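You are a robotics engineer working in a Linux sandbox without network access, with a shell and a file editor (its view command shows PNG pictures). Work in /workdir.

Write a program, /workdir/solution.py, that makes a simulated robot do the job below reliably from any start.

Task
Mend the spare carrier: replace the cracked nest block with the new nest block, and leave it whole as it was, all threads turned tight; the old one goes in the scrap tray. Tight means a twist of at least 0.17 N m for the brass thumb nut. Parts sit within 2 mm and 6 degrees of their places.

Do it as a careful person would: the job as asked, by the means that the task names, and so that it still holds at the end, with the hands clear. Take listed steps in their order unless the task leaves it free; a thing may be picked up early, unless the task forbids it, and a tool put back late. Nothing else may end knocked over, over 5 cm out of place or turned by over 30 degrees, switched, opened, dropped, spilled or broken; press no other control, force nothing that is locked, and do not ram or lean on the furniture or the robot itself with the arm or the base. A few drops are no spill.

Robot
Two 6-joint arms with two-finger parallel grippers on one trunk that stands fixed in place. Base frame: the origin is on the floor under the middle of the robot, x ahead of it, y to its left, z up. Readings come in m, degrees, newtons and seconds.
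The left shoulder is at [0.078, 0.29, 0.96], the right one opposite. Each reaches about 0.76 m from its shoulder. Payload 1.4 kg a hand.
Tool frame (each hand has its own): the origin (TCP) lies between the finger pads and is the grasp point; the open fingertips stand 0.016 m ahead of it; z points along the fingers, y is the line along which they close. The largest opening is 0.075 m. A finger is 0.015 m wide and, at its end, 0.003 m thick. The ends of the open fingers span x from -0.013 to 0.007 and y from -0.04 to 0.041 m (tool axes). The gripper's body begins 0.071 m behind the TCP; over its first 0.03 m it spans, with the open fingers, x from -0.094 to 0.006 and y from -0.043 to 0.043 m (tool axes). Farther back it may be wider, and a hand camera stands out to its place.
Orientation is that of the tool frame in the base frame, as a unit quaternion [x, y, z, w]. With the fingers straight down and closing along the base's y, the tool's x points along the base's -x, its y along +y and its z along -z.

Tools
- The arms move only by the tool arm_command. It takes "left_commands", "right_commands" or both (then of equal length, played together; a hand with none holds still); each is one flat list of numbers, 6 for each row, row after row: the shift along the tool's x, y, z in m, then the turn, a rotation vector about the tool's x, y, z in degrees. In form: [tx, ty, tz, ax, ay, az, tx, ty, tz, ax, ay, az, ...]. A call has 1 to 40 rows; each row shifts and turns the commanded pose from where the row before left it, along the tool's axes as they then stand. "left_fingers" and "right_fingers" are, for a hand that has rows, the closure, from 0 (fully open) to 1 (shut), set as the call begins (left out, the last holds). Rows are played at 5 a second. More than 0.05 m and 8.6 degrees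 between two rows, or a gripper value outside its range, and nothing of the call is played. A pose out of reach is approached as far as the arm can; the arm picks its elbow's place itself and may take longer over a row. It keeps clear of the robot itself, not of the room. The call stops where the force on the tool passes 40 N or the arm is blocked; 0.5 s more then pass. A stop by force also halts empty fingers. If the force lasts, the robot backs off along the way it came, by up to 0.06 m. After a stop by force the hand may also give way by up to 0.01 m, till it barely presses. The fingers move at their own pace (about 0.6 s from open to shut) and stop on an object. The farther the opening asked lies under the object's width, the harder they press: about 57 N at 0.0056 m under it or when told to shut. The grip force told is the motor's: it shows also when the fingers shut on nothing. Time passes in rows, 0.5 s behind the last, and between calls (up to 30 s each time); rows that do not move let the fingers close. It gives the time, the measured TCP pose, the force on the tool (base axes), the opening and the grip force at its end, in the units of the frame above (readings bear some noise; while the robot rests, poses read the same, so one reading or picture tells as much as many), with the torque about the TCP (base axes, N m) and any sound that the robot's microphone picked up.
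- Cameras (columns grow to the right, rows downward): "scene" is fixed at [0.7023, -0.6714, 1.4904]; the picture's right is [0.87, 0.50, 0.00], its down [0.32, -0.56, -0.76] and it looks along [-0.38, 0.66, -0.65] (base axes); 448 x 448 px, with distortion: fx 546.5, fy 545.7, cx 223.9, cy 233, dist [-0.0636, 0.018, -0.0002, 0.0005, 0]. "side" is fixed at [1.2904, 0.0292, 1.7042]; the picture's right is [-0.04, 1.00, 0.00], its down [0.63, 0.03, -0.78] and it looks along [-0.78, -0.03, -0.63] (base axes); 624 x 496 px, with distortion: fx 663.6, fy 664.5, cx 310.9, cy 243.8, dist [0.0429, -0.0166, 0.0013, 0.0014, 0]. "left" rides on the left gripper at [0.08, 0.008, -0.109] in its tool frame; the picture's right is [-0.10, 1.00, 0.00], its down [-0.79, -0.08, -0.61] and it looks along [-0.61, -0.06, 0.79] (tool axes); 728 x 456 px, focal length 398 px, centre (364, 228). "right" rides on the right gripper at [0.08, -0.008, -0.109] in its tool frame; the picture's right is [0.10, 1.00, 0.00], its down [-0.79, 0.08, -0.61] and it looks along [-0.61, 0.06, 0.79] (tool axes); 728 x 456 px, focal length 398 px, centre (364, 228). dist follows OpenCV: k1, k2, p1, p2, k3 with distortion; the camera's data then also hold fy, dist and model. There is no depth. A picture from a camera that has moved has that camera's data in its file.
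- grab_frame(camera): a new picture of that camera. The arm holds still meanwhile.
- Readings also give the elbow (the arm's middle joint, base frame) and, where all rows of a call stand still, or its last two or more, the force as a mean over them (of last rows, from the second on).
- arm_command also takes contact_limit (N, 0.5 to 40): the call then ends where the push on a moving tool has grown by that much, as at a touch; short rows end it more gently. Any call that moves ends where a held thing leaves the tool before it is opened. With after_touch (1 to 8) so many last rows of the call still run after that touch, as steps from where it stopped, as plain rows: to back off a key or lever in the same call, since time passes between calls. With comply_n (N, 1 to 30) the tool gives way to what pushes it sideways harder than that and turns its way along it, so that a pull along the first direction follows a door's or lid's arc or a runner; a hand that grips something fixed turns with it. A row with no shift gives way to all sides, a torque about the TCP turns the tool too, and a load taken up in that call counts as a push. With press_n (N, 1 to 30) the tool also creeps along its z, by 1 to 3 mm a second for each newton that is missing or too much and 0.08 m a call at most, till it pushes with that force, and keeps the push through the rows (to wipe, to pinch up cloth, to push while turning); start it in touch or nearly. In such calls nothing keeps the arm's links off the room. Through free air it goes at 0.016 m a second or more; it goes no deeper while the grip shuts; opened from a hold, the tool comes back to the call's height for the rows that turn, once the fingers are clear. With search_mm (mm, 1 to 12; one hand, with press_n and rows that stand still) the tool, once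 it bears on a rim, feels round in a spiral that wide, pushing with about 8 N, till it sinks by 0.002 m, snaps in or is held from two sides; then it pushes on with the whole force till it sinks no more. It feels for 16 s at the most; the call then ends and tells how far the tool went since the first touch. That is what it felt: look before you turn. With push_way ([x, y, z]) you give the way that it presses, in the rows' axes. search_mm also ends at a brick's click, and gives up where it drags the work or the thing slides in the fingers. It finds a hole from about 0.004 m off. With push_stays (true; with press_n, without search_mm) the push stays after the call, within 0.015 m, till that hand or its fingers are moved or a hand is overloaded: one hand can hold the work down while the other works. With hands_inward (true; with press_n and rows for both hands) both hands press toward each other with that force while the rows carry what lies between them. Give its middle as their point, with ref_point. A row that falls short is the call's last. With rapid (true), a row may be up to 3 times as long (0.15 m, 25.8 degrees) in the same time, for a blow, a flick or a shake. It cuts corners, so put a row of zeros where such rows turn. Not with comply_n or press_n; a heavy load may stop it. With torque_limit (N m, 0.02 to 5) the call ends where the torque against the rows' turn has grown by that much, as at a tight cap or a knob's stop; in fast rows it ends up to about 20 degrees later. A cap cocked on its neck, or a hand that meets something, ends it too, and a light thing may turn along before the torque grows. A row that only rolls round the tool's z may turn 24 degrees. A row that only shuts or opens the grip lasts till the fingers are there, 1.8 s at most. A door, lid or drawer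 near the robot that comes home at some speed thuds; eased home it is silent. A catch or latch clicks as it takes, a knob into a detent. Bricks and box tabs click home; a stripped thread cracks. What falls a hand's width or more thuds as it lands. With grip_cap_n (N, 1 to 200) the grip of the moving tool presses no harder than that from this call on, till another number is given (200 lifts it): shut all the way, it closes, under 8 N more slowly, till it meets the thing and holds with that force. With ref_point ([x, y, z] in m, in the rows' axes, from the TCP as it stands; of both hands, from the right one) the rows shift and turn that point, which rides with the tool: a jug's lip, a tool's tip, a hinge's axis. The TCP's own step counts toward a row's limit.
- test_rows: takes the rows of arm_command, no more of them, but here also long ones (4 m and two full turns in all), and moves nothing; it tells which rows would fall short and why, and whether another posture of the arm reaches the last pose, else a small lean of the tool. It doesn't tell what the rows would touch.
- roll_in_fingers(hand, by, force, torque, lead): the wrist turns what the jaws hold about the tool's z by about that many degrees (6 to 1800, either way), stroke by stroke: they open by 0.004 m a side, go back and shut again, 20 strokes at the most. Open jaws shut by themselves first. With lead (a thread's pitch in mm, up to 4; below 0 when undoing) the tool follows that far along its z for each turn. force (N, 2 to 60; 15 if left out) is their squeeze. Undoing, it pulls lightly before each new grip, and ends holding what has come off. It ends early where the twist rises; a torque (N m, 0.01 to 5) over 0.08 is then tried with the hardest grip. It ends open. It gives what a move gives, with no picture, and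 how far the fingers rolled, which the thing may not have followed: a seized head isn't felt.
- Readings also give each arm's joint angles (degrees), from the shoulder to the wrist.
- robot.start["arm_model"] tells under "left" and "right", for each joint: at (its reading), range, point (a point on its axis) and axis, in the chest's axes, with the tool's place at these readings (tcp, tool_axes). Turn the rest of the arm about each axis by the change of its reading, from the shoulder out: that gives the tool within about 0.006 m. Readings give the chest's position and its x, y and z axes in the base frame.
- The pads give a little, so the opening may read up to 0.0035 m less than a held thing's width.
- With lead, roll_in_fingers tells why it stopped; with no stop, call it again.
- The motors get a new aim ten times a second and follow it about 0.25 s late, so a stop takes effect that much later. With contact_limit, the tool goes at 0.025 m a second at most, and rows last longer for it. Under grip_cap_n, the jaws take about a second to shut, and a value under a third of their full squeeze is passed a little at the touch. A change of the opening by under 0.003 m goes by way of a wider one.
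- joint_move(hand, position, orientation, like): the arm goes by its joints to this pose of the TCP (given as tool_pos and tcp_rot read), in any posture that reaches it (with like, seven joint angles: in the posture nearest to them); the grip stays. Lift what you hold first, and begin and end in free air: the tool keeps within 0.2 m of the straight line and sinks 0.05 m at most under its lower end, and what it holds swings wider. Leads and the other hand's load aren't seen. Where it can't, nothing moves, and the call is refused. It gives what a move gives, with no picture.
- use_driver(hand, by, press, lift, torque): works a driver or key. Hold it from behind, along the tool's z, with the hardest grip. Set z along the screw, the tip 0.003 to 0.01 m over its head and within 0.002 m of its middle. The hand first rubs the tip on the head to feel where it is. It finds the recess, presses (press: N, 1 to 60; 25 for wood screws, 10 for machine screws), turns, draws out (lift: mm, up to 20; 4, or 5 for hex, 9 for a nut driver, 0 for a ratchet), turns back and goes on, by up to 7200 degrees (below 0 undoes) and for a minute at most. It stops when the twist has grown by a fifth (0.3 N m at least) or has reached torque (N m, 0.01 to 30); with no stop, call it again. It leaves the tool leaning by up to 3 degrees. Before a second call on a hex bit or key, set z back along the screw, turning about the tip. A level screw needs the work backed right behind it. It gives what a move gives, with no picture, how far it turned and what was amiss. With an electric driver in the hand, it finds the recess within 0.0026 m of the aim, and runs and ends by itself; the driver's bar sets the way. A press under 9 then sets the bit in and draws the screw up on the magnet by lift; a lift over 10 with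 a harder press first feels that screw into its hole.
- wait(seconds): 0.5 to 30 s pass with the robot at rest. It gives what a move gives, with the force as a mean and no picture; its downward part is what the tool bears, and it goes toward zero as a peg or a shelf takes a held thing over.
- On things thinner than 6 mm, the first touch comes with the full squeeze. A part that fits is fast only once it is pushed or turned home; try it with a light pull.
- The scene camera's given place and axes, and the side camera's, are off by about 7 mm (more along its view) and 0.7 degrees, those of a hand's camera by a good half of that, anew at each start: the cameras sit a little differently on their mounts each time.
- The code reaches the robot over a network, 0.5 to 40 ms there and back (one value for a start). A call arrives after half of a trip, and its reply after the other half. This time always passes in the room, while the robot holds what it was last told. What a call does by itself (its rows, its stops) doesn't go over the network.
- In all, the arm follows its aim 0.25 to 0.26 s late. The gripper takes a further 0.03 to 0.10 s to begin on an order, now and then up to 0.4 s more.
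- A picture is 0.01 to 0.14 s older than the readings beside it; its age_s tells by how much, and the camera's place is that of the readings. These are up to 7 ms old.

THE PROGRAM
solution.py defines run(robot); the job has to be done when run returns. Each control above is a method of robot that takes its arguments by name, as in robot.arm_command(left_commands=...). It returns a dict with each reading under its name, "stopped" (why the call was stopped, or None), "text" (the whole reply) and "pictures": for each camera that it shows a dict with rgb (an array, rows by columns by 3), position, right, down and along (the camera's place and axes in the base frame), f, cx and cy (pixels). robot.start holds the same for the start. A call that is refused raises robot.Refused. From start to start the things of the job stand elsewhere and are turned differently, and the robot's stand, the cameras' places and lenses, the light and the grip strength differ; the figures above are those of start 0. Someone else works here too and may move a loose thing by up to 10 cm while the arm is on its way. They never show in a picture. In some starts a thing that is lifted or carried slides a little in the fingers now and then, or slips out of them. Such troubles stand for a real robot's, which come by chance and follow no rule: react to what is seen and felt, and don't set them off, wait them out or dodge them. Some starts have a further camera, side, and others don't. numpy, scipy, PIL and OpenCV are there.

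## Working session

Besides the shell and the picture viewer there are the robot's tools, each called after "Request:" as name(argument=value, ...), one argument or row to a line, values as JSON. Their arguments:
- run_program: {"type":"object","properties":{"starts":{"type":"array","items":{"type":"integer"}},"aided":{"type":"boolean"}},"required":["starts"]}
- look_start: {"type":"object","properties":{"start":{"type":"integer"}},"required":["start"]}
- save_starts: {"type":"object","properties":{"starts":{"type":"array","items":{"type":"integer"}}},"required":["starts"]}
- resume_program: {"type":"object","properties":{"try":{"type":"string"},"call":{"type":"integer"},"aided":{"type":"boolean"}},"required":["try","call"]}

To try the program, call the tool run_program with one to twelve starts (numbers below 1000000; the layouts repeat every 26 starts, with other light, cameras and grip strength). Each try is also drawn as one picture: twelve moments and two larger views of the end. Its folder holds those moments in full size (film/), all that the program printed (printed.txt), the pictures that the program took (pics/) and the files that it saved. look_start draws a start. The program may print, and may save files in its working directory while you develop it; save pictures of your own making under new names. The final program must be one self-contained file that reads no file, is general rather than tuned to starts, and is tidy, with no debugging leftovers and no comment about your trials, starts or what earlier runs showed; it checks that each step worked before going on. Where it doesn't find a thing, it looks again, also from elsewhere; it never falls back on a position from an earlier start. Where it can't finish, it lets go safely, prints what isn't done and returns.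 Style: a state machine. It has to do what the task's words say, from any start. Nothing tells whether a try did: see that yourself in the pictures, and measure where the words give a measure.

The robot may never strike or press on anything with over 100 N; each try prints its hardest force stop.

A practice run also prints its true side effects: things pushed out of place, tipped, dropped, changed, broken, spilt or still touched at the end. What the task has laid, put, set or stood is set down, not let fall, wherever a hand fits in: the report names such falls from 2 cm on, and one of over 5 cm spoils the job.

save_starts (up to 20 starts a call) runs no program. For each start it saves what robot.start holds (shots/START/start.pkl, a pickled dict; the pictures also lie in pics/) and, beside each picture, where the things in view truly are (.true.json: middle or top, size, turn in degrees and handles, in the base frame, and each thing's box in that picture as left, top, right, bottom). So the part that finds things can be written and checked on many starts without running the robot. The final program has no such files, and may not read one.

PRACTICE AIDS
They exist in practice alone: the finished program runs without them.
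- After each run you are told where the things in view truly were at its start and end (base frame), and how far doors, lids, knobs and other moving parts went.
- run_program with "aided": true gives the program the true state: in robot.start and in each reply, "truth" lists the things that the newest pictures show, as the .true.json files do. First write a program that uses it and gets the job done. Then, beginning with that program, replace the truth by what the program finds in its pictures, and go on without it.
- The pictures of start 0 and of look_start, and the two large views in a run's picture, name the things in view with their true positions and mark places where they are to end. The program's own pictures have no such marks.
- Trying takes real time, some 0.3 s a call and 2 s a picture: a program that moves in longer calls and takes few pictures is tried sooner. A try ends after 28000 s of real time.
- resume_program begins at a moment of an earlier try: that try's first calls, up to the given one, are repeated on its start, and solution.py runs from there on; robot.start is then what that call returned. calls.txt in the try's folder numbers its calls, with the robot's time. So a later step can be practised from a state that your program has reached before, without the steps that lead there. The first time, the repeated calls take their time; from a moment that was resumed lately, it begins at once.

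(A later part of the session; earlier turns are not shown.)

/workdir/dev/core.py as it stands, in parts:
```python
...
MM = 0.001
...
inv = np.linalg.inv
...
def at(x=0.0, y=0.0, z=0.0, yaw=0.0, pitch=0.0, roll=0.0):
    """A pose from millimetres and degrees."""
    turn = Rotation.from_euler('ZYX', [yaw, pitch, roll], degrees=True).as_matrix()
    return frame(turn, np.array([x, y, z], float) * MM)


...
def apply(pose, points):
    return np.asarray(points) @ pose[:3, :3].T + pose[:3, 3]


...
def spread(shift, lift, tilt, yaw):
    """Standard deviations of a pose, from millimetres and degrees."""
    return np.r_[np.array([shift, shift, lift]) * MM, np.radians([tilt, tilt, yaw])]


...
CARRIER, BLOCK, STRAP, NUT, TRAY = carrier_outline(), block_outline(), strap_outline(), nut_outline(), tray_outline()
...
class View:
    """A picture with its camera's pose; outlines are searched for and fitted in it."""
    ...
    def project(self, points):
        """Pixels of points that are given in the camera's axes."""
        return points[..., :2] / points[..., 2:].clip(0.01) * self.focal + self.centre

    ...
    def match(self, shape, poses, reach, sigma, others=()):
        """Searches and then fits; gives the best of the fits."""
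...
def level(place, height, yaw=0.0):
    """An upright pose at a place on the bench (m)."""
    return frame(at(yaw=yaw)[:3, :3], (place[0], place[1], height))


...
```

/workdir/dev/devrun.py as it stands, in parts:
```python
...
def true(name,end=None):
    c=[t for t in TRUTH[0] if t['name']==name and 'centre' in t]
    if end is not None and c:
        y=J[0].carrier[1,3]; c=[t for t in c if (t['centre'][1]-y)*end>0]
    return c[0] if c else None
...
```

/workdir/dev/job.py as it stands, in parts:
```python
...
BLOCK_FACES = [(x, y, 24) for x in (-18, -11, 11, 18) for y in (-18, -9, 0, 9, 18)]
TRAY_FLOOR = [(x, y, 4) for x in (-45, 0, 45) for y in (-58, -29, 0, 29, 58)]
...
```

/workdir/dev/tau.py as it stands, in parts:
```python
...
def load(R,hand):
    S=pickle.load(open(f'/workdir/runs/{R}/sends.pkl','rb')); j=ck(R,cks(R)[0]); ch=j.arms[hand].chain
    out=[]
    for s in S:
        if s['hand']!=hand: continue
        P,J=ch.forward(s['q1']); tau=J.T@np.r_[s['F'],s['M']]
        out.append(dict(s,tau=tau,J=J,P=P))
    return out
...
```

```bash
cd /workdir && sed -n 470,920p dev/job.py
```

```text
    def tighten(self):
        """Runs a thumb nut down, and then turns it by steps till the twist is felt to be enough."""
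        grasp = self.reach_nut(-1)
        self.run_nut(grasp, 0.3)
        self.snug(grasp)
        self.nut.tight = True
        self.leave_nut(grasp)
        if self.nuts[-self.end].tight:
            return 'inspect'
        self.end = -self.end
        return 'swing_in'

    def inspect(self):
        """Looks at each end of the carrier, and goes back to a clamp that has shifted."""
        bench = self.bench
        for self.end in (self.end, -self.end):
            arm = self.use(OWN_HAND[self.end])
            arm.jaws(33)
            arm.travel(self.heel_pose(self.plan_heel(), 0, 40))
            view = bench.see(arm)
            angle, height = bench.strap_state(view, self.end)
            if abs(angle) > 5.5 or abs(height - STRAP_FOOT) > 2:
                print('inspect: a strap lies at %.0f degrees and %.0f mm' % (angle, height))
                return 'loosen'
        block = bench.block_near(view, NEW, [self.carrier], 4, spread(3, 3, 3, 3))
        if block is None or not self.seated(block):
            raise Trouble('the new block is not seen in its place')
        self.done('clamp it and tighten the nuts')
        return 'finish'

    # ------------------------------------------------------------ the nuts

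    def plan_turns(self):
        """The hand, pitch and range of yaw with which the nut is best turned."""
        plans = []
        for hand in OWN_HAND[self.end], OWN_HAND[-self.end]:
            carrier = self.bench.known.get(hand, self.bench.carrier)
            for pitch in (10, 15, 20, 25):
                yaws = []
                for yaw in range(-170, 171, 5):
                    poses = (carrier @ grip_pose(0, self.end * STUD, z, yaw, pitch) for z in (HOVER - 4, 28))
                    yaws = yaws + [yaw] if all(self.arms[hand].room(pose) > ROOM + 2 for pose in poses) else []
                    if len(yaws) > 8:
                        worth = yaws[-1] - yaws[0] - 5 * pitch + 40 * (hand == self.arm.hand)
                        plans.append((worth, hand, pitch, float(yaws[0]), float(yaws[-1])))
        if not plans:
            raise Trouble('a thumb nut is out of reach')
        return max(plans)[1:]

    def nut_pose(self, grasp, yaw, above=0.0):
        """The fingers round the upper part of the nut, well above the strap."""
        height = STRAP_TOP + max(self.nut.rise + 5, 7) + 8 * np.sin(np.radians(grasp.pitch)) + above
        return self.carrier @ grip_pose(0, self.end * STUD, height, yaw, grasp.pitch)

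    def reach_nut(self, way):
        """Puts the open fingers round the nut, ready for a stroke: way is 1 to undo it and -1 to do it up."""
        for _ in range(3):
            hand, pitch, low, high = self.plan_turns()
            informed = hand in self.bench.known
            arm = self.use(hand)
            if informed:
                break
        grasp = SimpleNamespace(pitch=pitch, way=way, yaw=0.0)
        grasp.start, grasp.stop = (low, high)[::way]
        self.bench.unsure.add(('nut', self.end))
        arm.jaws(39)
        for grasp.yaw in (grasp.stop, (low + high) / 2, grasp.start):
            arm.travel(self.carrier @ grip_pose(0, self.end * STUD, HOVER - 4, grasp.yaw, pitch))
            view = self.bench.see(arm)
        self.nut.seen(self.bench.nut_rise(view, self.end))
        arm.settle(self.nut_pose(grasp, grasp.yaw, 16), 2, 3)
        arm.move(self.nut_pose(grasp, grasp.yaw), pace=5)
        return grasp

    def leave_nut(self, grasp):
        self.bench.parts['nut', self.end] = NUT, at(0, self.end * STUD, STRAP_TOP + self.nut.rise)
        self.bench.unsure.discard(('nut', self.end))
        self.arm.move(self.carrier @ grip_pose(0, self.end * STUD, HOVER, grasp.yaw, grasp.pitch), pace=10)

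    def roll(self, grasp, yaw, holding, **options):
        """Turns the hand about the stud: with the thread if it holds the nut, else in a low arch."""
        count, turn = int(abs(yaw - grasp.yaw) / (16 if holding else 20)) + 1, yaw - grasp.yaw
        poses = [self.nut_pose(grasp, grasp.yaw + share * turn,
                               share * turn / 360 * PITCH if holding else 3 * min(1, 5 * share, 4 * (1 - share)))
                 for share in np.arange(1, count + 1) / count]
        before = self.arm.joints[5]
        try:
            self.arm.move(*poses, swing=24, **options)
        except Trouble:
            turn = np.sign(turn) * abs(np.degrees(self.arm.joints[5] - before))
            raise
        finally:
            grasp.yaw += turn
            self.nut.turned(turn * holding)

    def ready_at_nut(self, grasp, yaw):
        """Brings the open fingers round to a yaw, keeping them above the strap."""
        arm = self.arm
        if abs(grasp.yaw - yaw) > 1:
            if arm.miss(self.nut_pose(grasp, grasp.yaw))[2] > 3 * MM:
                arm.move(self.nut_pose(grasp, grasp.yaw, 3), pace=4)
            self.roll(grasp, yaw, False)
        arm.settle(self.nut_pose(grasp, yaw), 2.0, 1.5, 4)
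        if np.linalg.norm(arm.miss(self.nut_pose(grasp, yaw))[:3]) > 6 * MM:
            raise Trouble('the fingers do not get round the nut')

    def take_nut(self, grasp, yaw, force):
        self.ready_at_nut(grasp, yaw)
        self.arm.jaws(0, force)
        if not 20.5 < self.arm.opening < 26:
            raise Trouble('the fingers shut to %.0f mm, not on the nut' % self.arm.opening)

    def run_nut(self, grasp, goal):
        """Turns the nut, stroke by stroke, to a height over its seat."""
        for _ in range(30):
            wanted = (goal - self.nut.rise) * grasp.way / PITCH * 360
            if wanted < 30:
                return
            self.take_nut(grasp, grasp.start, UNDO_GRIP if grasp.way > 0 and self.nut.rise < 1 else NUT_GRIP)
            self.roll(grasp, grasp.start + grasp.way * min(wanted, abs(grasp.stop - grasp.start)), True)
            self.arm.jaws(39)
            self.nut.seen(self.bench.nut_rise(self.bench.see(self.arm), self.end))
        raise Trouble('the thumb nut does not follow the fingers')

    def snug(self, grasp):
        """Tightens by small steps; the twist is the reading less that of the same steps with an empty hand."""
        arm, middle = self.arm, (grasp.start + grasp.stop) / 2
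        half = min(45, (grasp.start - grasp.stop) / 2)
        yaws = np.linspace(middle + half, middle - half, 9)
        self.ready_at_nut(grasp, yaws[0])
        friction = []
        for yaw in yaws[1:]:
            self.roll(grasp, yaw, False, rest=3)
            friction.append(arm.moment[2])
        friction = np.convolve(np.pad(friction, 1, 'edge'), [0.25, 0.5, 0.25], 'valid')
        force = NUT_GRIP
        for _ in range(7):
            self.take_nut(grasp, yaws[0], force)
            twists = [0.0, 0.0]
            for yaw, idle in zip(yaws[1:], friction):
                self.roll(grasp, yaw, True, rest=3)
                twists.append(arm.moment[2] - idle)
                if np.mean(twists[-2:]) > 1.7 * TIGHT or np.median(twists[-4:]) > 1.3 * TIGHT:
                    arm.jaws(39)
                    if self.bench.nut_rise(self.bench.see(arm), self.end) > 1.6:
                        raise Trouble('the thumb nut is stiff but stands above its seat')
                    self.nut.rise = 0.0
                    return
            arm.jaws(39)
            if np.median(twists) > 0.5 * TIGHT:
                force += 7
        raise Trouble('the thumb nut does not get tight')

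    # ------------------------------------------------------------ the straps

    def heel_pose(self, grasp, angle, height):
        """The fingers across a strap's heel, leaning outward so that they keep off the nut."""
        strap = self.carrier @ Bench.strap_pose(self.end, angle, height)
        return strap @ grip_pose(0, grasp.out, grasp.up, -90, grasp.pitch)

    def plan_heel(self):
        for least in (15, ROOM):
            for pitch in (38, 42, 34):
                grasp = SimpleNamespace(pitch=pitch, out=17.2, up=12.6)
                if self.arm.room(*[self.heel_pose(grasp, angle, z) for angle in (0, 45, 90) for z in (0, 40)]) > least:
                    return grasp
        raise Trouble('a strap clamp is out of reach')

    def swing(self, goal, rest):
        """Takes a strap by its heel, lifts it against the nut, swings it to an angle and lays it down."""
        bench, end = self.bench, self.end
        arm = self.use(OWN_HAND[end])
        grasp = self.plan_heel()
        bench.unsure.add(('strap', end))
        arm.jaws(33)
        angle = wrap(end * heading(bench.parts['strap', end][1]) - 60, 180) + 60
        for _ in range(3):
            arm.travel(self.heel_pose(grasp, angle, 40))
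            view, before = bench.see(arm), angle
            angle, height = bench.strap_state(view, end)
            if abs(angle - before) < 15:
                break
        if not self.lies(angle, height, goal, rest):
            top = STRAP_FOOT + self.nut.rise
            self.take_heel(grasp, angle, min(bench.strap_rests(angle) or [height], key=lambda z: abs(z - height)))
            self.turn_heel(grasp, angle, goal, self.lift_heel(grasp, angle, top))
            self.lay_heel(grasp, goal, rest, top)
            arm.jaws(33)
            arm.move(self.heel_pose(grasp, goal, rest + 10) @ at(z=-8), self.heel_pose(grasp, goal, 40), pace=8)
            angle, height = bench.strap_state(bench.see(arm), end)
        if not self.lies(angle, height, goal, rest):
            raise Trouble('the strap lies at %.0f degrees and %.0f mm, not at %.0f and %.0f' % (angle, height, goal, rest))

    @staticmethod
    def lies(angle, height, goal, rest):
        return abs(angle - goal) < (4.2 if rest else 7) and abs(height - rest) < 2

    def take_heel(self, grasp, angle, height):
        """Grips a strap: above the support's lugs, or on the plate as deep as the lug beside it allows."""
        arm, low = self.arm, height < 5
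        if low:
            grasp.out, grasp.up = 20.5, 10.8
        for short in (16, 6):
            near = self.heel_pose(grasp, angle, height) @ at(z=-short)
            arm.move(near, pace=8)
            arm.settle(near, 1.8, 1.5, 4, near[:3, 2])
            self.bench.see(arm)
        grip = self.heel_pose(grasp, angle, height)
        if low:
            arm.move(grip, grip @ at(z=4), pace=3)
            arm.move(arm.pose)
        else:
            arm.move(grip, pace=3)
            arm.settle(grip, 2.0, 0.9, 5)
        if arm.miss(grip)[:3] @ grip[:3, 2] > (4.5 if low else 2.5) * MM:
            raise Trouble('the fingers do not get down beside the strap')
        arm.jaws(0, STRAP_GRIP)
        self.check_heel()
        self.bench.see(arm)
        grasp.out, grasp.up = offset(arm.pose @ at(-1, 0, FINGERTIP), self.carrier @ Bench.strap_pose(self.end, angle, height))[1:3]

    def check_heel(self):
        if not 16.5 < self.arm.opening < 21:
            raise Trouble('the fingers are %.0f mm apart, not on the strap' % self.arm.opening)

    def heel_height(self, grasp, angle):
        """The held strap's height over the plate, going by the hand."""
        return -self.arm.miss(self.heel_pose(grasp, angle, 0))[2] / MM

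    def lift_heel(self, grasp, angle, top):
        """Draws the strap up against the nut; gives the height to aim at for keeping it there."""
        for pull in (7, 11, 15):
            self.arm.move(self.heel_pose(grasp, angle, top + pull), pace=4)
            self.check_heel()
            view = self.bench.see(self.arm)
            if self.bench.held_strap_height(view, self.end, angle, min(top, self.heel_height(grasp, angle))) > top - 1.2:
                return top + pull
        raise Trouble('the strap does not rise to the nut')

    def turn_heel(self, grasp, angle, goal, height):
        """Swings the lifted strap; where its heel first passes a lug, a picture shows if it has caught."""
        lug = 16 if goal > angle else 66
        for stop in (lug, goal) if min(angle, goal) + 5 < lug < max(angle, goal) - 5 else (goal,):
            before = heading(self.carrier)
            turn = np.linspace(angle, stop, int(abs(stop - angle) / 7) + 2)[1:]
            self.arm.move(*[self.heel_pose(grasp, step, height) for step in turn])
            self.check_heel()
            self.bench.see(self.arm)
            if abs(wrap(heading(self.carrier) - before)) > 5:
                raise Trouble('the carrier turns with the strap')
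            angle = stop

    def lay_heel(self, grasp, angle, rest, top):
        """Lowers the strap into its support, rocking it where it stays on a lug; or else
        toward the plate, as far as the fingers have room to open."""
        arm = self.arm
        arm.settle(self.heel_pose(grasp, angle, top - 0.5), 1.2, 2.5, 3)
        if not rest:
            arm.move(self.heel_pose(grasp, angle, 4), pace=4)
            arm.settle(self.heel_pose(grasp, angle, 4), 2, 2.5, 3)
            return
        for rock in (0, 4, -4, 8, -8):
            arm.move(self.heel_pose(grasp, angle + rock, rest - 3), pace=4)
            if rock:
                arm.move(self.heel_pose(grasp, angle, rest - 3), pace=4)
            if self.heel_height(grasp, angle) < rest + 2:
                break
        arm.settle(self.heel_pose(grasp, angle, rest), 1.2, 3, 2)

    # ------------------------------------------------------------ the blocks

    @staticmethod
    def block_grip(block, pitch):
        """The fingers on the two ends of a block's raised middle."""
        return block @ grip_pose(3, 0, 18, 0, pitch)

    def over(self, block, pitch):
        return self.block_grip(level(block[:2, 3], PLATE + (HOVER - 18) * MM, heading(block)), pitch)

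    def in_tray(self, block):
        x, y, z = offset(block, self.tray)[:3]
        return abs(x) < 48 and abs(y) < 60 and z < 20

    def seated(self, block):
        miss = offset(forward_of(block, heading(self.carrier)), self.carrier)
        return (np.abs(miss) < (1.5, 1.5, 1.5, 2, 2.5, 2.5)).all()

    def find_tray(self):
        """Finds the scrap tray, with the arms out of the way if need be."""
        bench = self.bench
        self.tray = first(bench.spot_tray(view) for view in bench.overviews())
        if self.tray is None and self.in_hand is None:
            for arm in self.arms.values():
                self.park(arm)
            self.tray = first(bench.spot_tray(view) for views in (bench.overviews(), self.sweep()) for view in views)
        if self.tray is None:
            if self.in_hand is not None:
                self.carry(*self.route(self.carrier @ at(LANE, 0, CARRY)))
            raise Trouble('the scrap tray is not to be seen')

    def find_block(self):
        """Finds a loose block: where it was last, else by the fixed cameras, else by looking along the bench."""
        bench, last, self.block = self.bench, self.block, None
        if last is not None and self.arm.hand not in self.parked:
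            self.view_from_above(last)
            self.block = bench.spot_block(self.arm.look(), self.wanted, last)
        if self.block is not None:
            return
        for views in (bench.overviews(), self.cleared(), self.sweep()):
            rough = first(bench.spot_block(view, self.wanted) for view in views)
            if rough is not None:
                self.use(min(self.arms, key=lambda hand: np.linalg.norm(self.arms[hand].chain.points[0, :2] - rough[:2, 3])))
                self.view_from_above(rough)
                self.block = bench.spot_block(self.arm.look(), self.wanted, rough)
                if self.block is not None:
                    return
        raise Trouble('the %s block is not to be seen' % self.wanted)

    def cleared(self):
        """Pictures from the fixed cameras with both arms out of the way."""
        for arm in self.arms.values():
            self.park(arm)
        yield from self.bench.overviews()

    def see_block(self):
        """The block's pose afresh, from the hand above it."""
        bench, arm = self.bench, self.arm
        if 'block' in bench.parts:
            bench.see(arm)
            return self.carrier @ bench.parts['block'][1]
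        view = arm.look()
        poses = [self.block @ at(z=z, yaw=yaw) for z in (-4, 0, 4) for yaw in (-6, -3, 0, 3, 6)]
        pose = bench.block_near(view, self.wanted, poses, 16, spread(8, 4, 2, 4))
        if pose is None:
            raise Trouble('the block is no longer where it was')
        upright = np.degrees(np.arccos(pose[2, 2])) < 4
        return levelled(pose, pose[2, 3]) if upright else pose

    def spot_in_tray(self, arm, tray, in_hand):
        """Where in the scrap tray the arm can best set the block down, or None."""
        spots = []
        for x, y in ((0, 0), (-8, 0), (0, 20), (0, -20), (-8, 20), (-8, -20)):
            for yaw in range(-75, 76, 15):
                spot = level(apply(forward_of(tray), (x * MM, y * MM, 0))[:2], TABLE + TRAY_FLOOR_HEIGHT * MM, yaw)
                room = arm.room(*[lifted(spot, z) @ inv(in_hand) for z in (0, 55)])
                if room > ROOM:
                    spots.append((min(room, 18) - 0.3 * abs(x) - 0.1 * abs(y) - 0.03 * abs(yaw), len(spots), spot))
        return max(spots)[2] if spots else None

    def plan_pick(self):
        """The hand, its pitch and its heading for taking the block, and whether it gets to the goal with it."""
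        plans = []
        for hand, arm in self.arms.items():
            carrier = self.bench.known.get(hand, self.bench.carrier)
            for block in (self.block, self.block @ at(yaw=180)):
                for pitch in (28, 33, 38):
                    grip = self.block_grip(block, pitch)
                    room = arm.room(grip, self.over(block, pitch))
                    camera = offset(grip @ arm.mount, carrier)
                    if room < ROOM or camera[2] < 75 and np.hypot(camera[0], abs(camera[1]) - STUD) < 55:
                        continue
                    in_hand = inv(grip) @ block
                    if self.wanted == OLD:
                        direct = self.spot_in_tray(arm, self.tray, in_hand) is not None
                    else:
                        direct = arm.room(*[carrier @ at(z=z) @ inv(in_hand) for z in (0, 38)]) > ROOM
                    worth = 100 * direct + min(room, 15) - pitch + 5 * (hand == self.arm.hand) - 0.05 * abs(heading(block))
                    plans.append((worth, hand, pitch, heading(block), direct))
        if not plans:
            raise Trouble('the block is out of reach')
        return max(plans)[1:]

    def route(self, goal):
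        """Poses for a held block that lead to a goal round the front of the nuts, or else over them."""
        start = self.arm.pose @ self.in_hand
        (x0, y0), (x1, y1) = offset(start, self.carrier)[:2], offset(goal, self.carrier)[:2]
        turn = heading(self.carrier)
        if np.hypot(x1 - x0, y1 - y0) < 30 or min(abs(y0), abs(y1)) > 115 and y0 * y1 > 0:
            return [goal]
        between = abs(x0) < 25 and abs(y0) < 5 and abs(wrap(heading(start) - turn)) < 6
        if not between and x0 > LANE + 10 and abs(y0) < 125:
            high = PLATE + 0.05
            return [level(start[:2, 3], high, heading(start)), level(goal[:2, 3], high, heading(goal)), goal]
        height = max(start[2, 3], goal[2, 3]) if not between else PLATE + CARRY * MM
        above = level(start[:2, 3], height, heading(start))
        entry = level(apply(self.carrier, (LANE * MM, np.clip(y0, -125, 125) * MM, 0))[:2], height, turn)
        leave = level(apply(self.carrier, (LANE * MM, np.clip(y1, -100, 100) * MM, 0))[:2], goal[2, 3], turn)
        return [above, entry, leave, goal]

    def carry(self, *poses, pace=14.0):
        """Moves the held block through poses, and checks that it is still held."""
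        arm = self.arm
        try:
            arm.move(*[pose @ inv(self.in_hand) for pose in poses], pace=pace)
        finally:
            self.block = arm.pose @ self.in_hand
        if not self.holds_block():
            raise Trouble('the block has slipped out of the fingers')

    def hold_at(self, pose, within):
        """Brings the held block to a pose on the carrier; from too low down it goes up first."""
        goal, held = self.carrier @ pose, self.arm.pose @ self.in_hand
        x, y, z = offset(held, goal)[:3]
        self.carry(*[lifted(held, 2 - z)] * bool(z < -1.5 and np.hypot(x, y) > 3), goal, pace=6)
        self.arm.settle(goal @ inv(self.in_hand), within, 1.2)

    def measure_in_hand(self, view):
        """Finds how the block sits in the fingers, where it may have slid or tipped."""
        tool = self.arm.pose
        held = tool @ self.in_hand
        pinch = inv(held) @ tool @ at(z=8)
        poses = [held @ pinch @ at(pitch=pitch) @ inv(pinch) @ at(z=z) for pitch in range(-18, 19, 3) for z in (-6, -3, 0, 3)]
        sigma = np.r_[np.array([4, 1.0, 4]) * MM, np.radians([1.5, 6, 1.5])]
        pose, share, count = view.match(BLOCK, poses, 6, sigma)
        if share < 0.45 or count < 40:
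            raise Trouble('the block is not seen in the fingers')
        self.in_hand = inv(view.pose @ inv(self.arm.mount)) @ pose

    def see_held(self):
        view = self.arm.look()
        self.measure_in_hand(view)
        self.bench.see(self.arm, view, [(BLOCK, self.arm.pose @ self.in_hand)])

    def press_home(self):
        """Lowers the block from just over the pins, circling a little if it does not sink; tells if it is down."""
        for radius in (0, 1.2, 2.4):
            circle = [at(radius * np.cos(a), radius * np.sin(a), 2) for a in np.arange(8 * (radius > 0)) * np.pi / 4]
            self.carry(*[self.carrier @ pose for pose in circle + [at(z=-3)]], pace=2.5)
            if offset(self.block, self.carrier)[2] < 3:
                self.see_held()
                miss = offset(self.arm.pose @ self.in_hand, self.carrier)
                if miss[2] < 2 and np.abs(miss[3:5]).max() < 3:
                    return True
        return False

    def set_down(self, spot):
        """Presses the block lightly on to what bears it, lets go and lifts the hand clear."""
        arm = self.arm
        self.carry(lifted(spot, -3), pace=3)
        arm.move(arm.pose)
        arm.jaws(57)
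        self.in_hand = None
        arm.move(lifted(arm.pose, 20), pace=7)
        self.back_off(arm)


def run(robot):
    Job(robot).run()
```

```bash
cd /workdir && cat dev/devrun.py; ls runs | tail -30
```

```text
import sys; sys.path.append('/workdir/dev')
import time, traceback, pickle, os
import job, core
from job import *
from dbg import *
VERB=[True]; TRUTH=[[]]; OUT=[None]
def log(*a):
    if OUT[0] is None: OUT[0]=open('log.txt','w')
    print(*a,file=OUT[0],flush=True)
job.print=lambda *a: (log('!!',*a),print(*a))
class Log(Count):
    """logs calls"""
    def __getattr__(s,name):
        f=getattr(s.r,name)
        def g(**k):
            s.n+=1; r=f(**k); s.clock=r.get('clock',s.__dict__.get('clock',0)); s.last=r
            if r.get('stopped') or 'out of reach' in r.get('text',''): log('   STOP call',s.n,r['stopped'],'|',' '.join(l for l in r['text'].split('\n') if ': [' not in l)[:400])
            for l in r.get('text','').split('\n'):
                if any(w in l.lower() for w in ('sound','heard','thud','click','crack ','left the','slid')): log('   NOTE call',s.n,l[:200])
            if name=='grab_frame':
                t=r.get('truth') or []; TRUTH[0]=t.get('things',[]) if isinstance(t,dict) else t
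            return r
        return g
def true(name,end=None):
    c=[t for t in TRUTH[0] if t['name']==name and 'centre' in t]
    if end is not None and c:
        y=J[0].carrier[1,3]; c=[t for t in c if (t['centre'][1]-y)*end>0]
    return c[0] if c else None
def true_rise(end):
    t=true('brass thumb nut',end); C=true('spare carrier')
    if not t: return ''
    z=(t['centre'][2]-0.851)*1e3; f=(t['yaw']-(C['yaw'] if C else -90))/360
    return f'TRUE {f+round(z-f):.2f}'
def true_strap(end):
    t=true('strap clamp',end); C=true('spare carrier')
    return f"TRUE {wrap(end*(t['yaw']-(C['yaw'] if C else -90))-60,180)+60:.0f} z {(t['centre'][2]-0.828)*1e3:.0f} tilt {t.get('tilt')}" if t else ''
def true_thing(name):
    t=true(name); return f"TRUE {t['centre']} {t['yaw']} tilt {t.get('tilt')}" if t else ''
J=[None]
def patch(cls,name,after):
    f=getattr(cls,name)
    def g(self,*a,**k):
        r=f(self,*a,**k); after(self,r,*a,**k); return r
    g.__name__=name; setattr(cls,name,g)
def n(): return J[0].robot.n if J[0] else 0
def F(arm): return np.array(arm.reply[arm.hand+'_contact_force']).round(1)
def rel(arm):
    j=J[0]; C=j.bench.known.get(arm.hand,j.bench.carrier)
    if C is None: return None
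    return (apply(inv(C)@arm.pose@at(-1,0,FINGERTIP),np.zeros(3))*1e3).round(1)
def a_see(b,view,arm,v0=None,held=()):
    log(f'   [{n()}] see {arm.hand} C',(b.carrier[:2,3]*1e3).round(1),round(heading(b.carrier),1),'tip',rel(arm),'op',round(arm.opening,1),true_thing('spare carrier'))
    if VERB[0]: draw(view,b.solids()+list(held),1.0,f'v{n():04d}.jpg')
patch(Bench,'see',a_see)
patch(Bench,'nut_rise',lambda b,r,v,e: log(f'   [{n()}] nut {e} seen {r:.2f} count {J[0].nuts[e].rise:.2f}',true_rise(e)))
patch(Bench,'strap_state',lambda b,r,v,e: log(f'   [{n()}] strap {e}',np.round(r,1),true_strap(e)))
patch(Bench,'held_strap_height',lambda b,r,v,e,a,h: log(f'   [{n()}] heldstrap {e} seen {r:.1f} expected {h:.1f} top {10+J[0].nuts[e].rise:.1f}',true_strap(e)))
def a_block(b,r,view,colour,*a):
    log(f'   [{n()}] block_near {colour}',None if r is None else f'{(r[:3,3]*1e3).round(1)} rel {offset(r,b.carrier).round(1)}',true_thing('new nest block' if colour==NEW else 'cracked nest block'))
    if r is not None and VERB[0]: draw(view,[(BLOCK,r)],1.0,f'b{n():04d}.jpg')
patch(Bench,'block_near',a_block)
def a_tray(b,r,view,*a):
    log(f'   [{n()}] tray_near',None if r is None else f'{(r[:3,3]*1e3).round(1)} {heading(r):.1f}')
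    if r is not None and VERB[0]: draw(view,[(TRAY,r)],1.0,f't{n():04d}.jpg')
patch(Bench,'tray_near',a_tray)
patch(Arm,'settle',lambda a,r,goal,*x,**k: log(f'   [{n()}] settle miss',mm(a.miss(goal)),'F',F(a)))
patch(Arm,'jaws',lambda a,r,o,*x,**k: log(f'   [{n()}] jaws {o} -> {a.opening:.1f} tip',rel(a),'F',F(a)) if o==0 or o<30 else None)
def a_held(j,r,view):
    log(f'   [{n()}] held rel',offset(j.arm.pose@j.in_hand,j.carrier).round(1),'in hand',mm(untwist(j.in_hand)),true_thing('new nest block' if j.wanted==NEW else 'cracked nest block'))
    if VERB[0]: draw(view,[(BLOCK,view.pose@inv(j.arm.mount)@j.in_hand)],1.0,f'h{n():04d}.jpg')
patch(Job,'measure_in_hand',a_held)
patch(Job,'take_heel',lambda j,r,g,*a: log(f'   [{n()}] took heel',g.pitch,round(g.out,1),round(g.up,1)))
patch(Job,'lay_heel',lambda j,r,g,a,*x: log(f'   [{n()}] laid heel at',round(j.heel_height(g,a),1),rel(j.arm),F(j.arm)))
patch(Job,'plan_turns',lambda j,r,*a: log('   plan_turns',r))
patch(Job,'plan_pick',lambda j,r,*a: log('   plan_pick',r))
def a_roll(j,r,grasp,yaw,holding,**o):
    if o.get('rest'): log(f'   [{n()}] roll {yaw:.0f} hold {holding} Mz {j.arm.moment[2]:.3f} F',F(j.arm))
patch(Job,'roll',a_roll)
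SENDS=[]
_send=Arm.send
def send(self,commands,**o):
    q0,l0,lag=self.joints.copy(),self.lead(),self.lag(self.joints); who=[f.name for f in traceback.extract_stack()[-5:-1]]
    try: _send(self,commands,**o)
    finally: SENDS.append(dict(n=n(),hand=self.hand,who=who,q0=q0,l0=l0,lag=lag,q1=self.joints.copy(),l1=self.lead(),rows=len(commands),F=F(self),M=self.moment,op=self.opening,tip=rel(self)))
Arm.send=send
def go(robot,ck=None,until=None,setup=None,verbose=True,tries=None):
    VERB[0]=verbose
    if ck:
        j=pickle.load(open(ck,'rb')); j.robot=Log(robot,j.robot); j.bench.robot=j.robot
        for a in j.arms.values(): a.robot=j.robot; a.motors=getattr(a,'motors',a.joints)
    else:
        j=Job(Log(robot))
    J[0]=j
    if tries: j.TRIES=tries
    if setup: setup(j)
    try:
        while j.state!='finish':
            log(f'== {j.state} end {j.end} {j.wanted} call {j.robot.n} clock {j.robot.__dict__.get("clock",0):.0f} real {time.time()-j.robot.t0:.0f}')
            pickle.dump(j,open(f'ck{j.robot.n}.pkl','wb'))
            if until and until(j): break
            j.step()
        else: j.run()
    except Exception:
        traceback.print_exc(file=sys.stdout); log(traceback.format_exc())
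    pickle.dump(SENDS,open('sends.pkl','wb'))
    log(f'== end call {j.robot.n} clock {j.robot.__dict__.get("clock",0):.0f} real {time.time()-j.robot.t0:.0f}')
    return j
022_start22
022_start24
022_start25
022_start5
022_start9
023_start5
024_start5
025_start3
025_start5
026_start3
026_start5
027_start2
027_start22
027_start24
027_start25
027_start5
027_start9
028_start104
028_start105
028_start107
028_start108
028_start110
028_start111
028_start112
028_start114
028_start115
028_start116
028_start117
028_start118
029_start104
```

```bash
cd /workdir && ls shots/3 shots/3/pics && python3 -c "
import json;d=json.load(open('shots/3/pics/000_scene.true.json'));print(json.dumps(d)[:2500])"; ls runs/028_start105 | head -30; ls runs/028_start105/pics | wc -l; ls runs/028_start105/pics | tail -8; grep -n '!!' runs/028_start105/log.txt; cat dev/grid.py
```

```text
shots/3:
pics
start.pkl

shots/3/pics:
000_left.json
000_left.png
000_left.true.json
000_right.json
000_right.png
000_right.true.json
000_scene.json
000_scene.png
000_scene.true.json
000_side.json
000_side.png
000_side.true.json
{"time_s": 0.0, "things": [{"name": "new nest block", "centre": [0.375, 0.133, 0.814], "size": [0.074, 0.04, 0.028], "yaw": -93.0, "tilt": 0, "foot_top_z": [0.8, 0.828], "box": [311, 224, 357, 254]}, {"name": "strap clamp", "centre": [0.468, -0.038, 0.838], "size": [0.052, 0.02, 0.012], "yaw": -90.0, "tilt": 0, "foot_top_z": [0.832, 0.844], "box": [262, 277, 297, 300]}, {"name": "strap clamp", "centre": [0.468, -0.142, 0.838], "size": [0.052, 0.02, 0.012], "yaw": -90.0, "tilt": 0, "foot_top_z": [0.832, 0.844], "box": [201, 296, 237, 320]}, {"name": "brass thumb nut", "centre": [0.468, -0.038, 0.851], "size": [0.024, 0.024, 0.014], "yaw": -90.0, "tilt": 0, "foot_top_z": [0.844, 0.858], "box":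 [272, 274, 288, 290]}, {"name": "brass thumb nut", "centre": [0.468, -0.142, 0.851], "size": [0.024, 0.024, 0.014], "yaw": -90.0, "tilt": 0, "foot_top_z": [0.844, 0.858], "box": [210, 294, 227, 311]}, {"name": "cracked nest block", "centre": [0.468, -0.09, 0.836], "size": [0.074, 0.04, 0.028], "yaw": -90.0, "tilt": 0, "foot_top_z": [0.822, 0.85], "box": [229, 282, 277, 321]}, {"name": "scrap tray", "top": [0.468, -0.3, 0.804], "size": [0.142, 0.116], "yaw": -90.0}, {"name": "scrap tray", "centre": [0.468, -0.3, 0.816], "size": [0.15, 0.124, 0.032], "yaw": -90.0, "tilt": 0, "foot_top_z": [0.8, 0.832], "box": [58, 302, 182, 409]}, {"name": "spare carrier", "centre": [0.468, -0.09, 0.828], "size": [0.16, 0.16, 0.056], "yaw": -90.0, "tilt": 0, "foot_top_z": [0.8, 0.856], "box": [184, 260, 320, 367]}, {"name": "spare part tray", "centre": [0.468, 0.115, 0.804], "size": [0.14, 0.124, 0.009], "yaw": -90.0, "tilt": 0, "foot_top_z": [0.8, 0.809], "box": [302, 242, 412, 313]}, {"name": "start button", "centre": [0.642, -0.275, 0.853], "handles": [[0.642, -0.275, 0.857]], "moves": "slides", "axis": [0.0, 0.0, -1.0], "now": -0.0, "shut_open": [0.0, 0.003], "box": [169, 424, 184, 439]}, {"name": "timer dial", "centre": [0.644, -0.18, 0.859], "handles": [[0.644, -0.18, 0.865]], "moves": "turns", "axis": [0.0, 0.0, -1.0], "pivot": [0.644, -0.18, 0.85], "now": -60.0, "shut_open": [-60.0, 60.0], "box": [239, 393, 260, 413]}, {"name": "emergency stop button", "centre": [0.66, 0.128, 0.881], "handles": [[0.66, 0.128, 0.883]], "moves": "slides", "axis": [0.0, 0.0, -1.0], "now": 0.0, "shut_open": [0.0, 0.007], "box": [440, 307, 461, 332]}, {"name": "feed button", "centre": [0.644, 0.195, 0.855], "handles": [[0.644, 0.195, 0.859]], "moves": "slides", "axis": [0.0, 0.0, -1.0], "now": -0.0, "
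b0218.jpg
b0223.jpg
b0243.jpg
b0247.jpg
b0253.jpg
b0258.jpg
b0262.jpg
b0268.jpg
calls.txt
ck0.pkl
ck166.pkl
ck193.pkl
ck207.pkl
ck216.pkl
ck241.pkl
ck256.pkl
ck271.pkl
ck5.pkl
ck69.pkl
ck93.pkl
film
film.png
h0205.jpg
h0209.jpg
log.txt
pics
printed.txt
sends.pkl
solution.py
t0194.jpg
158
296_scene.json
296_scene.png
298_right.json
298_right.png
302_left.json
302_left.png
305_right.json
305_right.png
149:!! scrap: the cracked block is not seen in the scrap tray
156:!! pick: the brown block is not to be seen
165:!! pick: the brown block is not to be seen
174:!! pick: the brown block is not to be seen
176:!! Not done: put it in the scrap tray; seat the new block; clamp it and tighten the nuts.
import sys,cv2,numpy as np,os
# grid.py ncols scale [crop x0,y0,x1,y1 | -] files...
n=int(sys.argv[1]); sc=float(sys.argv[2]); crop=sys.argv[3]
ims=[]
for f in sys.argv[4:]:
    im=cv2.imread(f)
    if crop!='-':
        x0,y0,x1,y1=map(int,crop.split(',')); im=im[y0:y1,x0:x1]
    im=cv2.resize(im,None,fx=sc,fy=sc,interpolation=cv2.INTER_CUBIC if sc>1 else cv2.INTER_AREA)
    cv2.putText(im,os.path.basename(f)[:-4],(5,16),0,0.5,(0,255,255),1); ims.append(im)
H=max(i.shape[0] for i in ims);W=max(i.shape[1] for i in ims)
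rows=(len(ims)+n-1)//n
M=np.zeros((rows*H,n*W,3),np.uint8)
for k,i in enumerate(ims): M[k//n*H:k//n*H+i.shape[0],k%n*W:k%n*W+i.shape[1]]=i
cv2.imwrite('/workdir/dev/m.png',M)
```

```bash
cd /workdir && ls runs/028_start105/pics | sed -n 1,200p | tr '\n' ' ' | cut -c1-3000; echo; sed -n 140,176p runs/028_start105/log.txt; python3 dev/grid.py 5 0.55 - $(for s in 0 1 2 3 4 5 6 7 8 9 10 11 12 13 14 15 16 17 18 19; do echo shots/$s/pics/000_scene.png; done)
```

```text
000_left.json 000_left.png 000_right.json 000_right.png 000_scene.json 000_scene.png 000_side.json 000_side.png 006_scene.json 006_scene.png 009_left.json 009_left.png 013_left.json 013_left.png 015_left.json 015_left.png 018_left.json 018_left.png 026_left.json 026_left.png 032_left.json 032_left.png 039_left.json 039_left.png 045_left.json 045_left.png 051_left.json 051_left.png 059_left.json 059_left.png 065_left.json 065_left.png 073_left.json 073_left.png 079_left.json 079_left.png 085_left.json 085_left.png 090_left.json 090_left.png 092_left.json 092_left.png 095_left.json 095_left.png 099_left.json 099_left.png 101_left.json 101_left.png 103_left.json 103_left.png 106_left.json 106_left.png 113_left.json 113_left.png 117_left.json 117_left.png 119_left.json 119_left.png 122_left.json 122_left.png 130_left.json 130_left.png 136_left.json 136_left.png 146_left.json 146_left.png 154_left.json 154_left.png 163_left.json 163_left.png 173_left.json 173_left.png 179_left.json 179_left.png 188_left.json 188_left.png 195_left.json 195_left.png 200_right.json 200_right.png 203_right.json 203_right.png 205_right.json 205_right.png 209_right.json 209_right.png 212_right.json 212_right.png 214_right.json 214_right.png 217_right.json 217_right.png 219_right.json 219_right.png 225_right.json 225_right.png 226_scene.json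 226_scene.png 229_right.json 229_right.png 233_right.json 233_right.png 237_right.json 237_right.png 242_right.json 242_right.png 249_right.json 249_right.png 250_scene.json 250_scene.png 251_scene.json 251_scene.png 254_right.json 254_right.png 256_scene.json 256_scene.png 258_right.json 258_right.png 262_left.json 262_left.png 264_left.json 264_left.png 266_left.json 266_left.png 271_right.json 271_right.png 273_right.json 273_right.png 275_right.json 275_right.png 276_scene.json 276_scene.png 277_scene.json 277_scene.png 279_right.json 279_right.png 281_scene.json 281_scene.png 283_right.json 283_right.png 287_left.json 287_left.png 290_right.json 290_right.png 291_scene.json 291_scene.png 292_scene.json 292_scene.png 294_right.json 294_right.png 296_scene.json 296_scene.png 298_right.json 298_right.png 302_left.json 302_left.png 305_right.json 305_right.png 

   [201] see right C [363.1  66.9] 1.3 tip [ 3.8  0.5 38.3] op 57.8 TRUE [0.367, 0.06, 0.828] -89.0 tilt 0
   [202] settle miss [-0.4 -0.4 -0.1 -0.1  0.1  0.3] F [0.9 0.7 3.2]
   [203] jaws 0 -> 43.4 tip [ 2.9  0.  15.5] F [0.8 1.7 5. ]
   [205] held rel [-2.7 -3.3 11.7 -0.6  1.1  0.2] in hand [   9.1    0.    26.8   -0.5 -151.6    0.4] TRUE [0.364, 0.057, 0.847] -89.0 tilt 1
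   [207] settle miss [ 0.4 -0.5 -0.5  0.3 -0.2  0.1] F [-1.2 -3.8 -4.8]
== scrap end -1 brown call 207 clock 290 real 462
   [209] held rel [   9.5 -212.7   18.6   -0.4    0.2   -1.4] in hand [   8.9   -0.    27.    -0.4 -151.7    0.2] TRUE [0.379, -0.152, 0.857] -91.0 tilt 0
   [209] tray_near [ 364.9 -143.4  800. ] 0.7
   [216] block_near brown None TRUE [0.366, -0.152, 0.818] -90.0 tilt 0
!! scrap: the cracked block is not seen in the scrap tray
== pick end -1 brown call 216 clock 305 real 487
   [217] tray_near [ 379.  -144.2  800. ] -0.1
   [218] block_near brown [ 381.4 -146.9  807.8] rel [  13.5 -214.2  -14.2    0.    -1.    -2.2] TRUE [0.366, -0.152, 0.818] -90.0 tilt 0
   [221] block_near brown None TRUE [0.366, -0.152, 0.818] -90.0 tilt 0
   [223] block_near brown [ 377.  -145.8  800.8] rel [   9.1 -213.   -21.2    0.3   -0.3   -2.3] TRUE [0.366, -0.152, 0.818] -90.0 tilt 0
   [225] block_near brown None TRUE [0.366, -0.152, 0.818] -90.0 tilt 0
!! pick: the brown block is not to be seen
== pick end -1 brown call 241 clock 339 real 540
   [242] tray_near [ 379.1 -144.2  800. ] -0.2
   [243] block_near brown [ 376.9 -145.6  800.6] rel [   9.  -212.8  -21.4    0.7   -0.4   -2.3] TRUE [0.366, -0.152, 0.818] -90.0 tilt 0
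   [245] block_near brown None TRUE [0.366, -0.152, 0.818] -90.0 tilt 0
   [247] block_near brown [ 376.9 -145.7  800.8] rel [   9.1 -212.9  -21.2    0.5   -0.3   -2.3] TRUE [0.366, -0.152, 0.818] -90.0 tilt 0
   [249] block_near brown None TRUE [0.366, -0.152, 0.818] -90.0 tilt 0
   [253] block_near brown [ 374.8 -147.   803.5] rel [   6.9 -214.1  -18.5   -0.2   -0.2   -1. ] TRUE [0.366, -0.152, 0.818] -90.0 tilt 0
   [256] block_near brown None TRUE [0.366, -0.152, 0.818] -90.0 tilt 0
!! pick: the brown block is not to be seen
== pick end -1 brown call 256 clock 364 real 574
   [257] tray_near [ 379.1 -144.2  800. ] -0.2
   [258] block_near brown [ 376.8 -145.3  800.7] rel [   8.9 -212.5  -21.3    1.6   -0.1   -2.9] TRUE [0.366, -0.152, 0.818] -90.0 tilt 0
   [260] block_near brown None TRUE [0.366, -0.152, 0.818] -90.0 tilt 0
   [262] block_near brown [ 376.8 -145.6  800.6] rel [   9.  -212.8  -21.4    0.6   -0.3   -2.4] TRUE [0.366, -0.152, 0.818] -90.0 tilt 0
   [264] block_near brown None TRUE [0.366, -0.152, 0.818] -90.0 tilt 0
   [268] block_near brown [ 374.7 -146.7  803.6] rel [   6.8 -213.9  -18.4   -0.1   -0.1   -0.8] TRUE [0.366, -0.152, 0.818] -90.0 tilt 0
   [271] block_near brown None TRUE [0.366, -0.152, 0.818] -90.0 tilt 0
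!! pick: the brown block is not to be seen
== pick end -1 brown call 271 clock 390 real 607
!! Not done: put it in the scrap tray; seat the new block; clamp it and tighten the nuts.
```

View /workdir/dev/m.png

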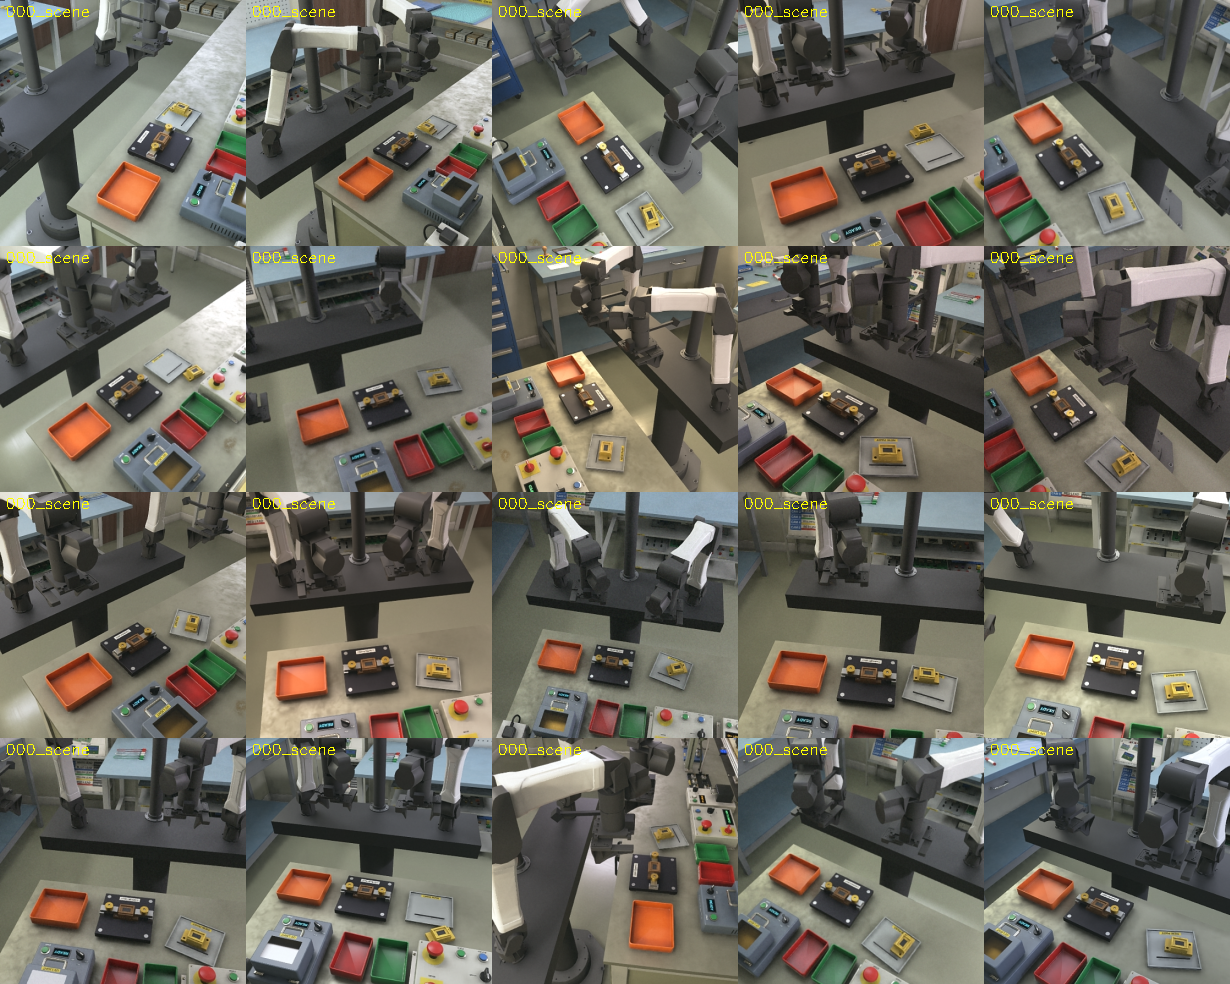

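```bash
cd /workdir && cat > dev/col.py <<'EOF'
import sys; sys.path.append('/workdir/dev')
import pickle, json, glob
from job import *
def load(png):
    d=json.load(open(png[:-4]+'.json')); d['rgb']=cv2.imread(png)[:,:,::-1].copy(); return d
def grey(rgb):
    im=rgb[::4,::4].reshape(-1,3).astype(float); mx,mn=im.max(1),im.min(1)
    ok=(mx>60)&(mx<245)&((mx-mn)/mx.clip(1)<0.28)
    g=np.median(im[ok]/im[ok].mean(1,keepdims=True),0); return g
def hsv(c):
    return cv2.cvtColor((np.array(c,np.float32)/255)[None],cv2.COLOR_RGB2HSV)[0]
if __name__=='__main__':
  rows={}
  for s in range(40):
    st=pickle.load(open(f'shots/{s}/start.pkl','rb'))
    for cam,p in st['pictures'].items():
        v=View(p); T=json.load(open(f'shots/{s}/pics/000_{cam}.true.json'))['things']; g=grey(v.rgb)
        for name,key in (('new nest block','yellow'),('cracked nest block','brown'),('scrap tray','orange')):
            t=[t for t in T if t['name']==name and 'centre' in t]
            if not t: continue
            t=t[0]; pose=level(t['centre'],t['foot_top_z'][0],t['yaw']+90)
            shape=TRAY if key=='orange' else BLOCK
            pose,share,count=v.match(shape,[pose@at(z=z) for z in (-10,0,10)],24,spread(10,10,4,4))
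            if share<0.45 or count<60: continue
            pts=apply(pose,np.array(TRAY_FLOOR if key=='orange' else BLOCK_FACES)*MM)
            cells=v.cells(v.project(apply(inv(v.pose),pts)))
            c=cv2.GaussianBlur(v.rgb,(0,0),0.7)[cells][v.free[cells]>0]
            if len(c)<8: continue
            rows.setdefault((key,cam in('left','right')),[]).append((s,cam,np.median(hsv(c),0),np.median(hsv(c/g),0),g))
  for k,r in sorted(rows.items()):
    a=np.array([x[2] for x in r]); b=np.array([x[3] for x in r])
    print(k,len(r))
    for nm,z in (('raw',a),('wb ',b)):
        print('  ',nm,'hue',np.percentile(z[:,0],[0,5,50,95,100]).round(1),'sat',np.percentile(z[:,1],[0,5,50,95,100]).round(2),'val',np.percentile(z[:,2],[0,5,50,95,100]).round(2))
EOF
python3 dev/col.py; cat runs/028_start105/pics/225_right.json | head -c 600
```

```text
('brown', False) 80
   raw hue [26.  26.7 28.9 31.5 34.5] sat [0.34 0.37 0.44 0.48 0.51] val [0.3  0.34 0.44 0.57 0.63]
   wb  hue [21.4 22.  24.2 27.4 28.4] sat [0.31 0.33 0.36 0.42 0.44] val [0.29 0.33 0.42 0.56 0.59]
('brown', True) 33
   raw hue [27.3 27.5 29.2 32.1 32.9] sat [0.07 0.12 0.5  0.54 0.56] val [0.25 0.29 0.48 0.67 0.72]
   wb  hue [ 23.1  24.1  25.6 226.4 233.7] sat [0.12 0.14 0.42 0.44 0.44] val [0.26 0.31 0.46 0.63 0.67]
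('orange', False) 80
   raw hue [14.8 15.8 17.6 19.8 21.4] sat [0.5  0.57 0.67 0.74 0.77] val [0.44 0.58 0.76 0.94 0.96]
   wb  hue [12.5 13.3 15.6 18.2 18.5] sat [0.42 0.5  0.63 0.7  0.73] val [0.43 0.54 0.73 0.9  0.97]
('orange', True) 59
   raw hue [17.1 18.  20.1 22.1 22.8] sat [0.63 0.69 0.78 0.81 0.82] val [0.58 0.67 0.82 0.99 0.99]
   wb  hue [12.3 16.7 18.  19.6 22.2] sat [0.56 0.63 0.75 0.77 0.79] val [0.55 0.63 0.78 0.93 0.98]
('yellow', False) 80
   raw hue [39.5 40.4 44.3 48.5 53.6] sat [0.38 0.45 0.56 0.62 0.63] val [0.45 0.52 0.71 0.86 0.93]
   wb  hue [39.7 42.1 43.7 45.7 47.4] sat [0.27 0.42 0.5  0.57 0.6 ] val [0.42 0.51 0.67 0.81 0.89]
('yellow', True) 52
   raw hue [40.4 42.3 45.4 51.2 53.9] sat [0.35 0.51 0.62 0.65 0.67] val [0.32 0.56 0.76 0.93 0.98]
   wb  hue [41.9 43.3 44.8 47.  49.3] sat [0.23 0.46 0.55 0.59 0.6 ] val [0.31 0.52 0.72 0.89 0.92]
{"position": [0.2113, -0.0022, 0.9255], "right": [-0.1214, 0.9892, -0.0817], "down": [0.2076, 0.1057, 0.9724], "along": [0.9706, 0.1011, -0.2183], "f": 398.4, "cx": 364.0, "cy": 228.0, "age_s": 0.034}
```

```bash
cd /workdir && cat > dev/col2.py <<'EOF'
from col import *
for run in sorted(glob.glob('runs/028_*')+glob.glob('runs/027_*')):
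    out=[]
    for cam in ('left','right'):
        fs=sorted(glob.glob(f'{run}/pics/*_{cam}.png'))
        G=np.array([grey(load(f)['rgb']) for f in fs[::3]])
        out.append(f"{cam} start {G[0].round(2)} med {np.median(G,0).round(2)} sd {G.std(0).round(3)}")
    print(run[5:],*out)
EOF
cd /workdir && PYTHONPATH=dev python3 dev/col2.py; python3 dev/grid.py 3 0.6 - runs/028_start105/pics/{000_right,212_right,225_right,229_right,233_right,264_left}.png
```

```text
Traceback (most recent call last):
  File "/workdir/dev/col2.py", line 1, in <module>
    from col import *
  File "/workdir/dev/col.py", line 3, in <module>
    from job import *
  File "/workdir/dev/job.py", line 1, in <module>
    from core import *
  File "/workdir/dev/core.py", line 4, in <module>
    import cv2
ModuleNotFoundError: No module named 'cv2'
```

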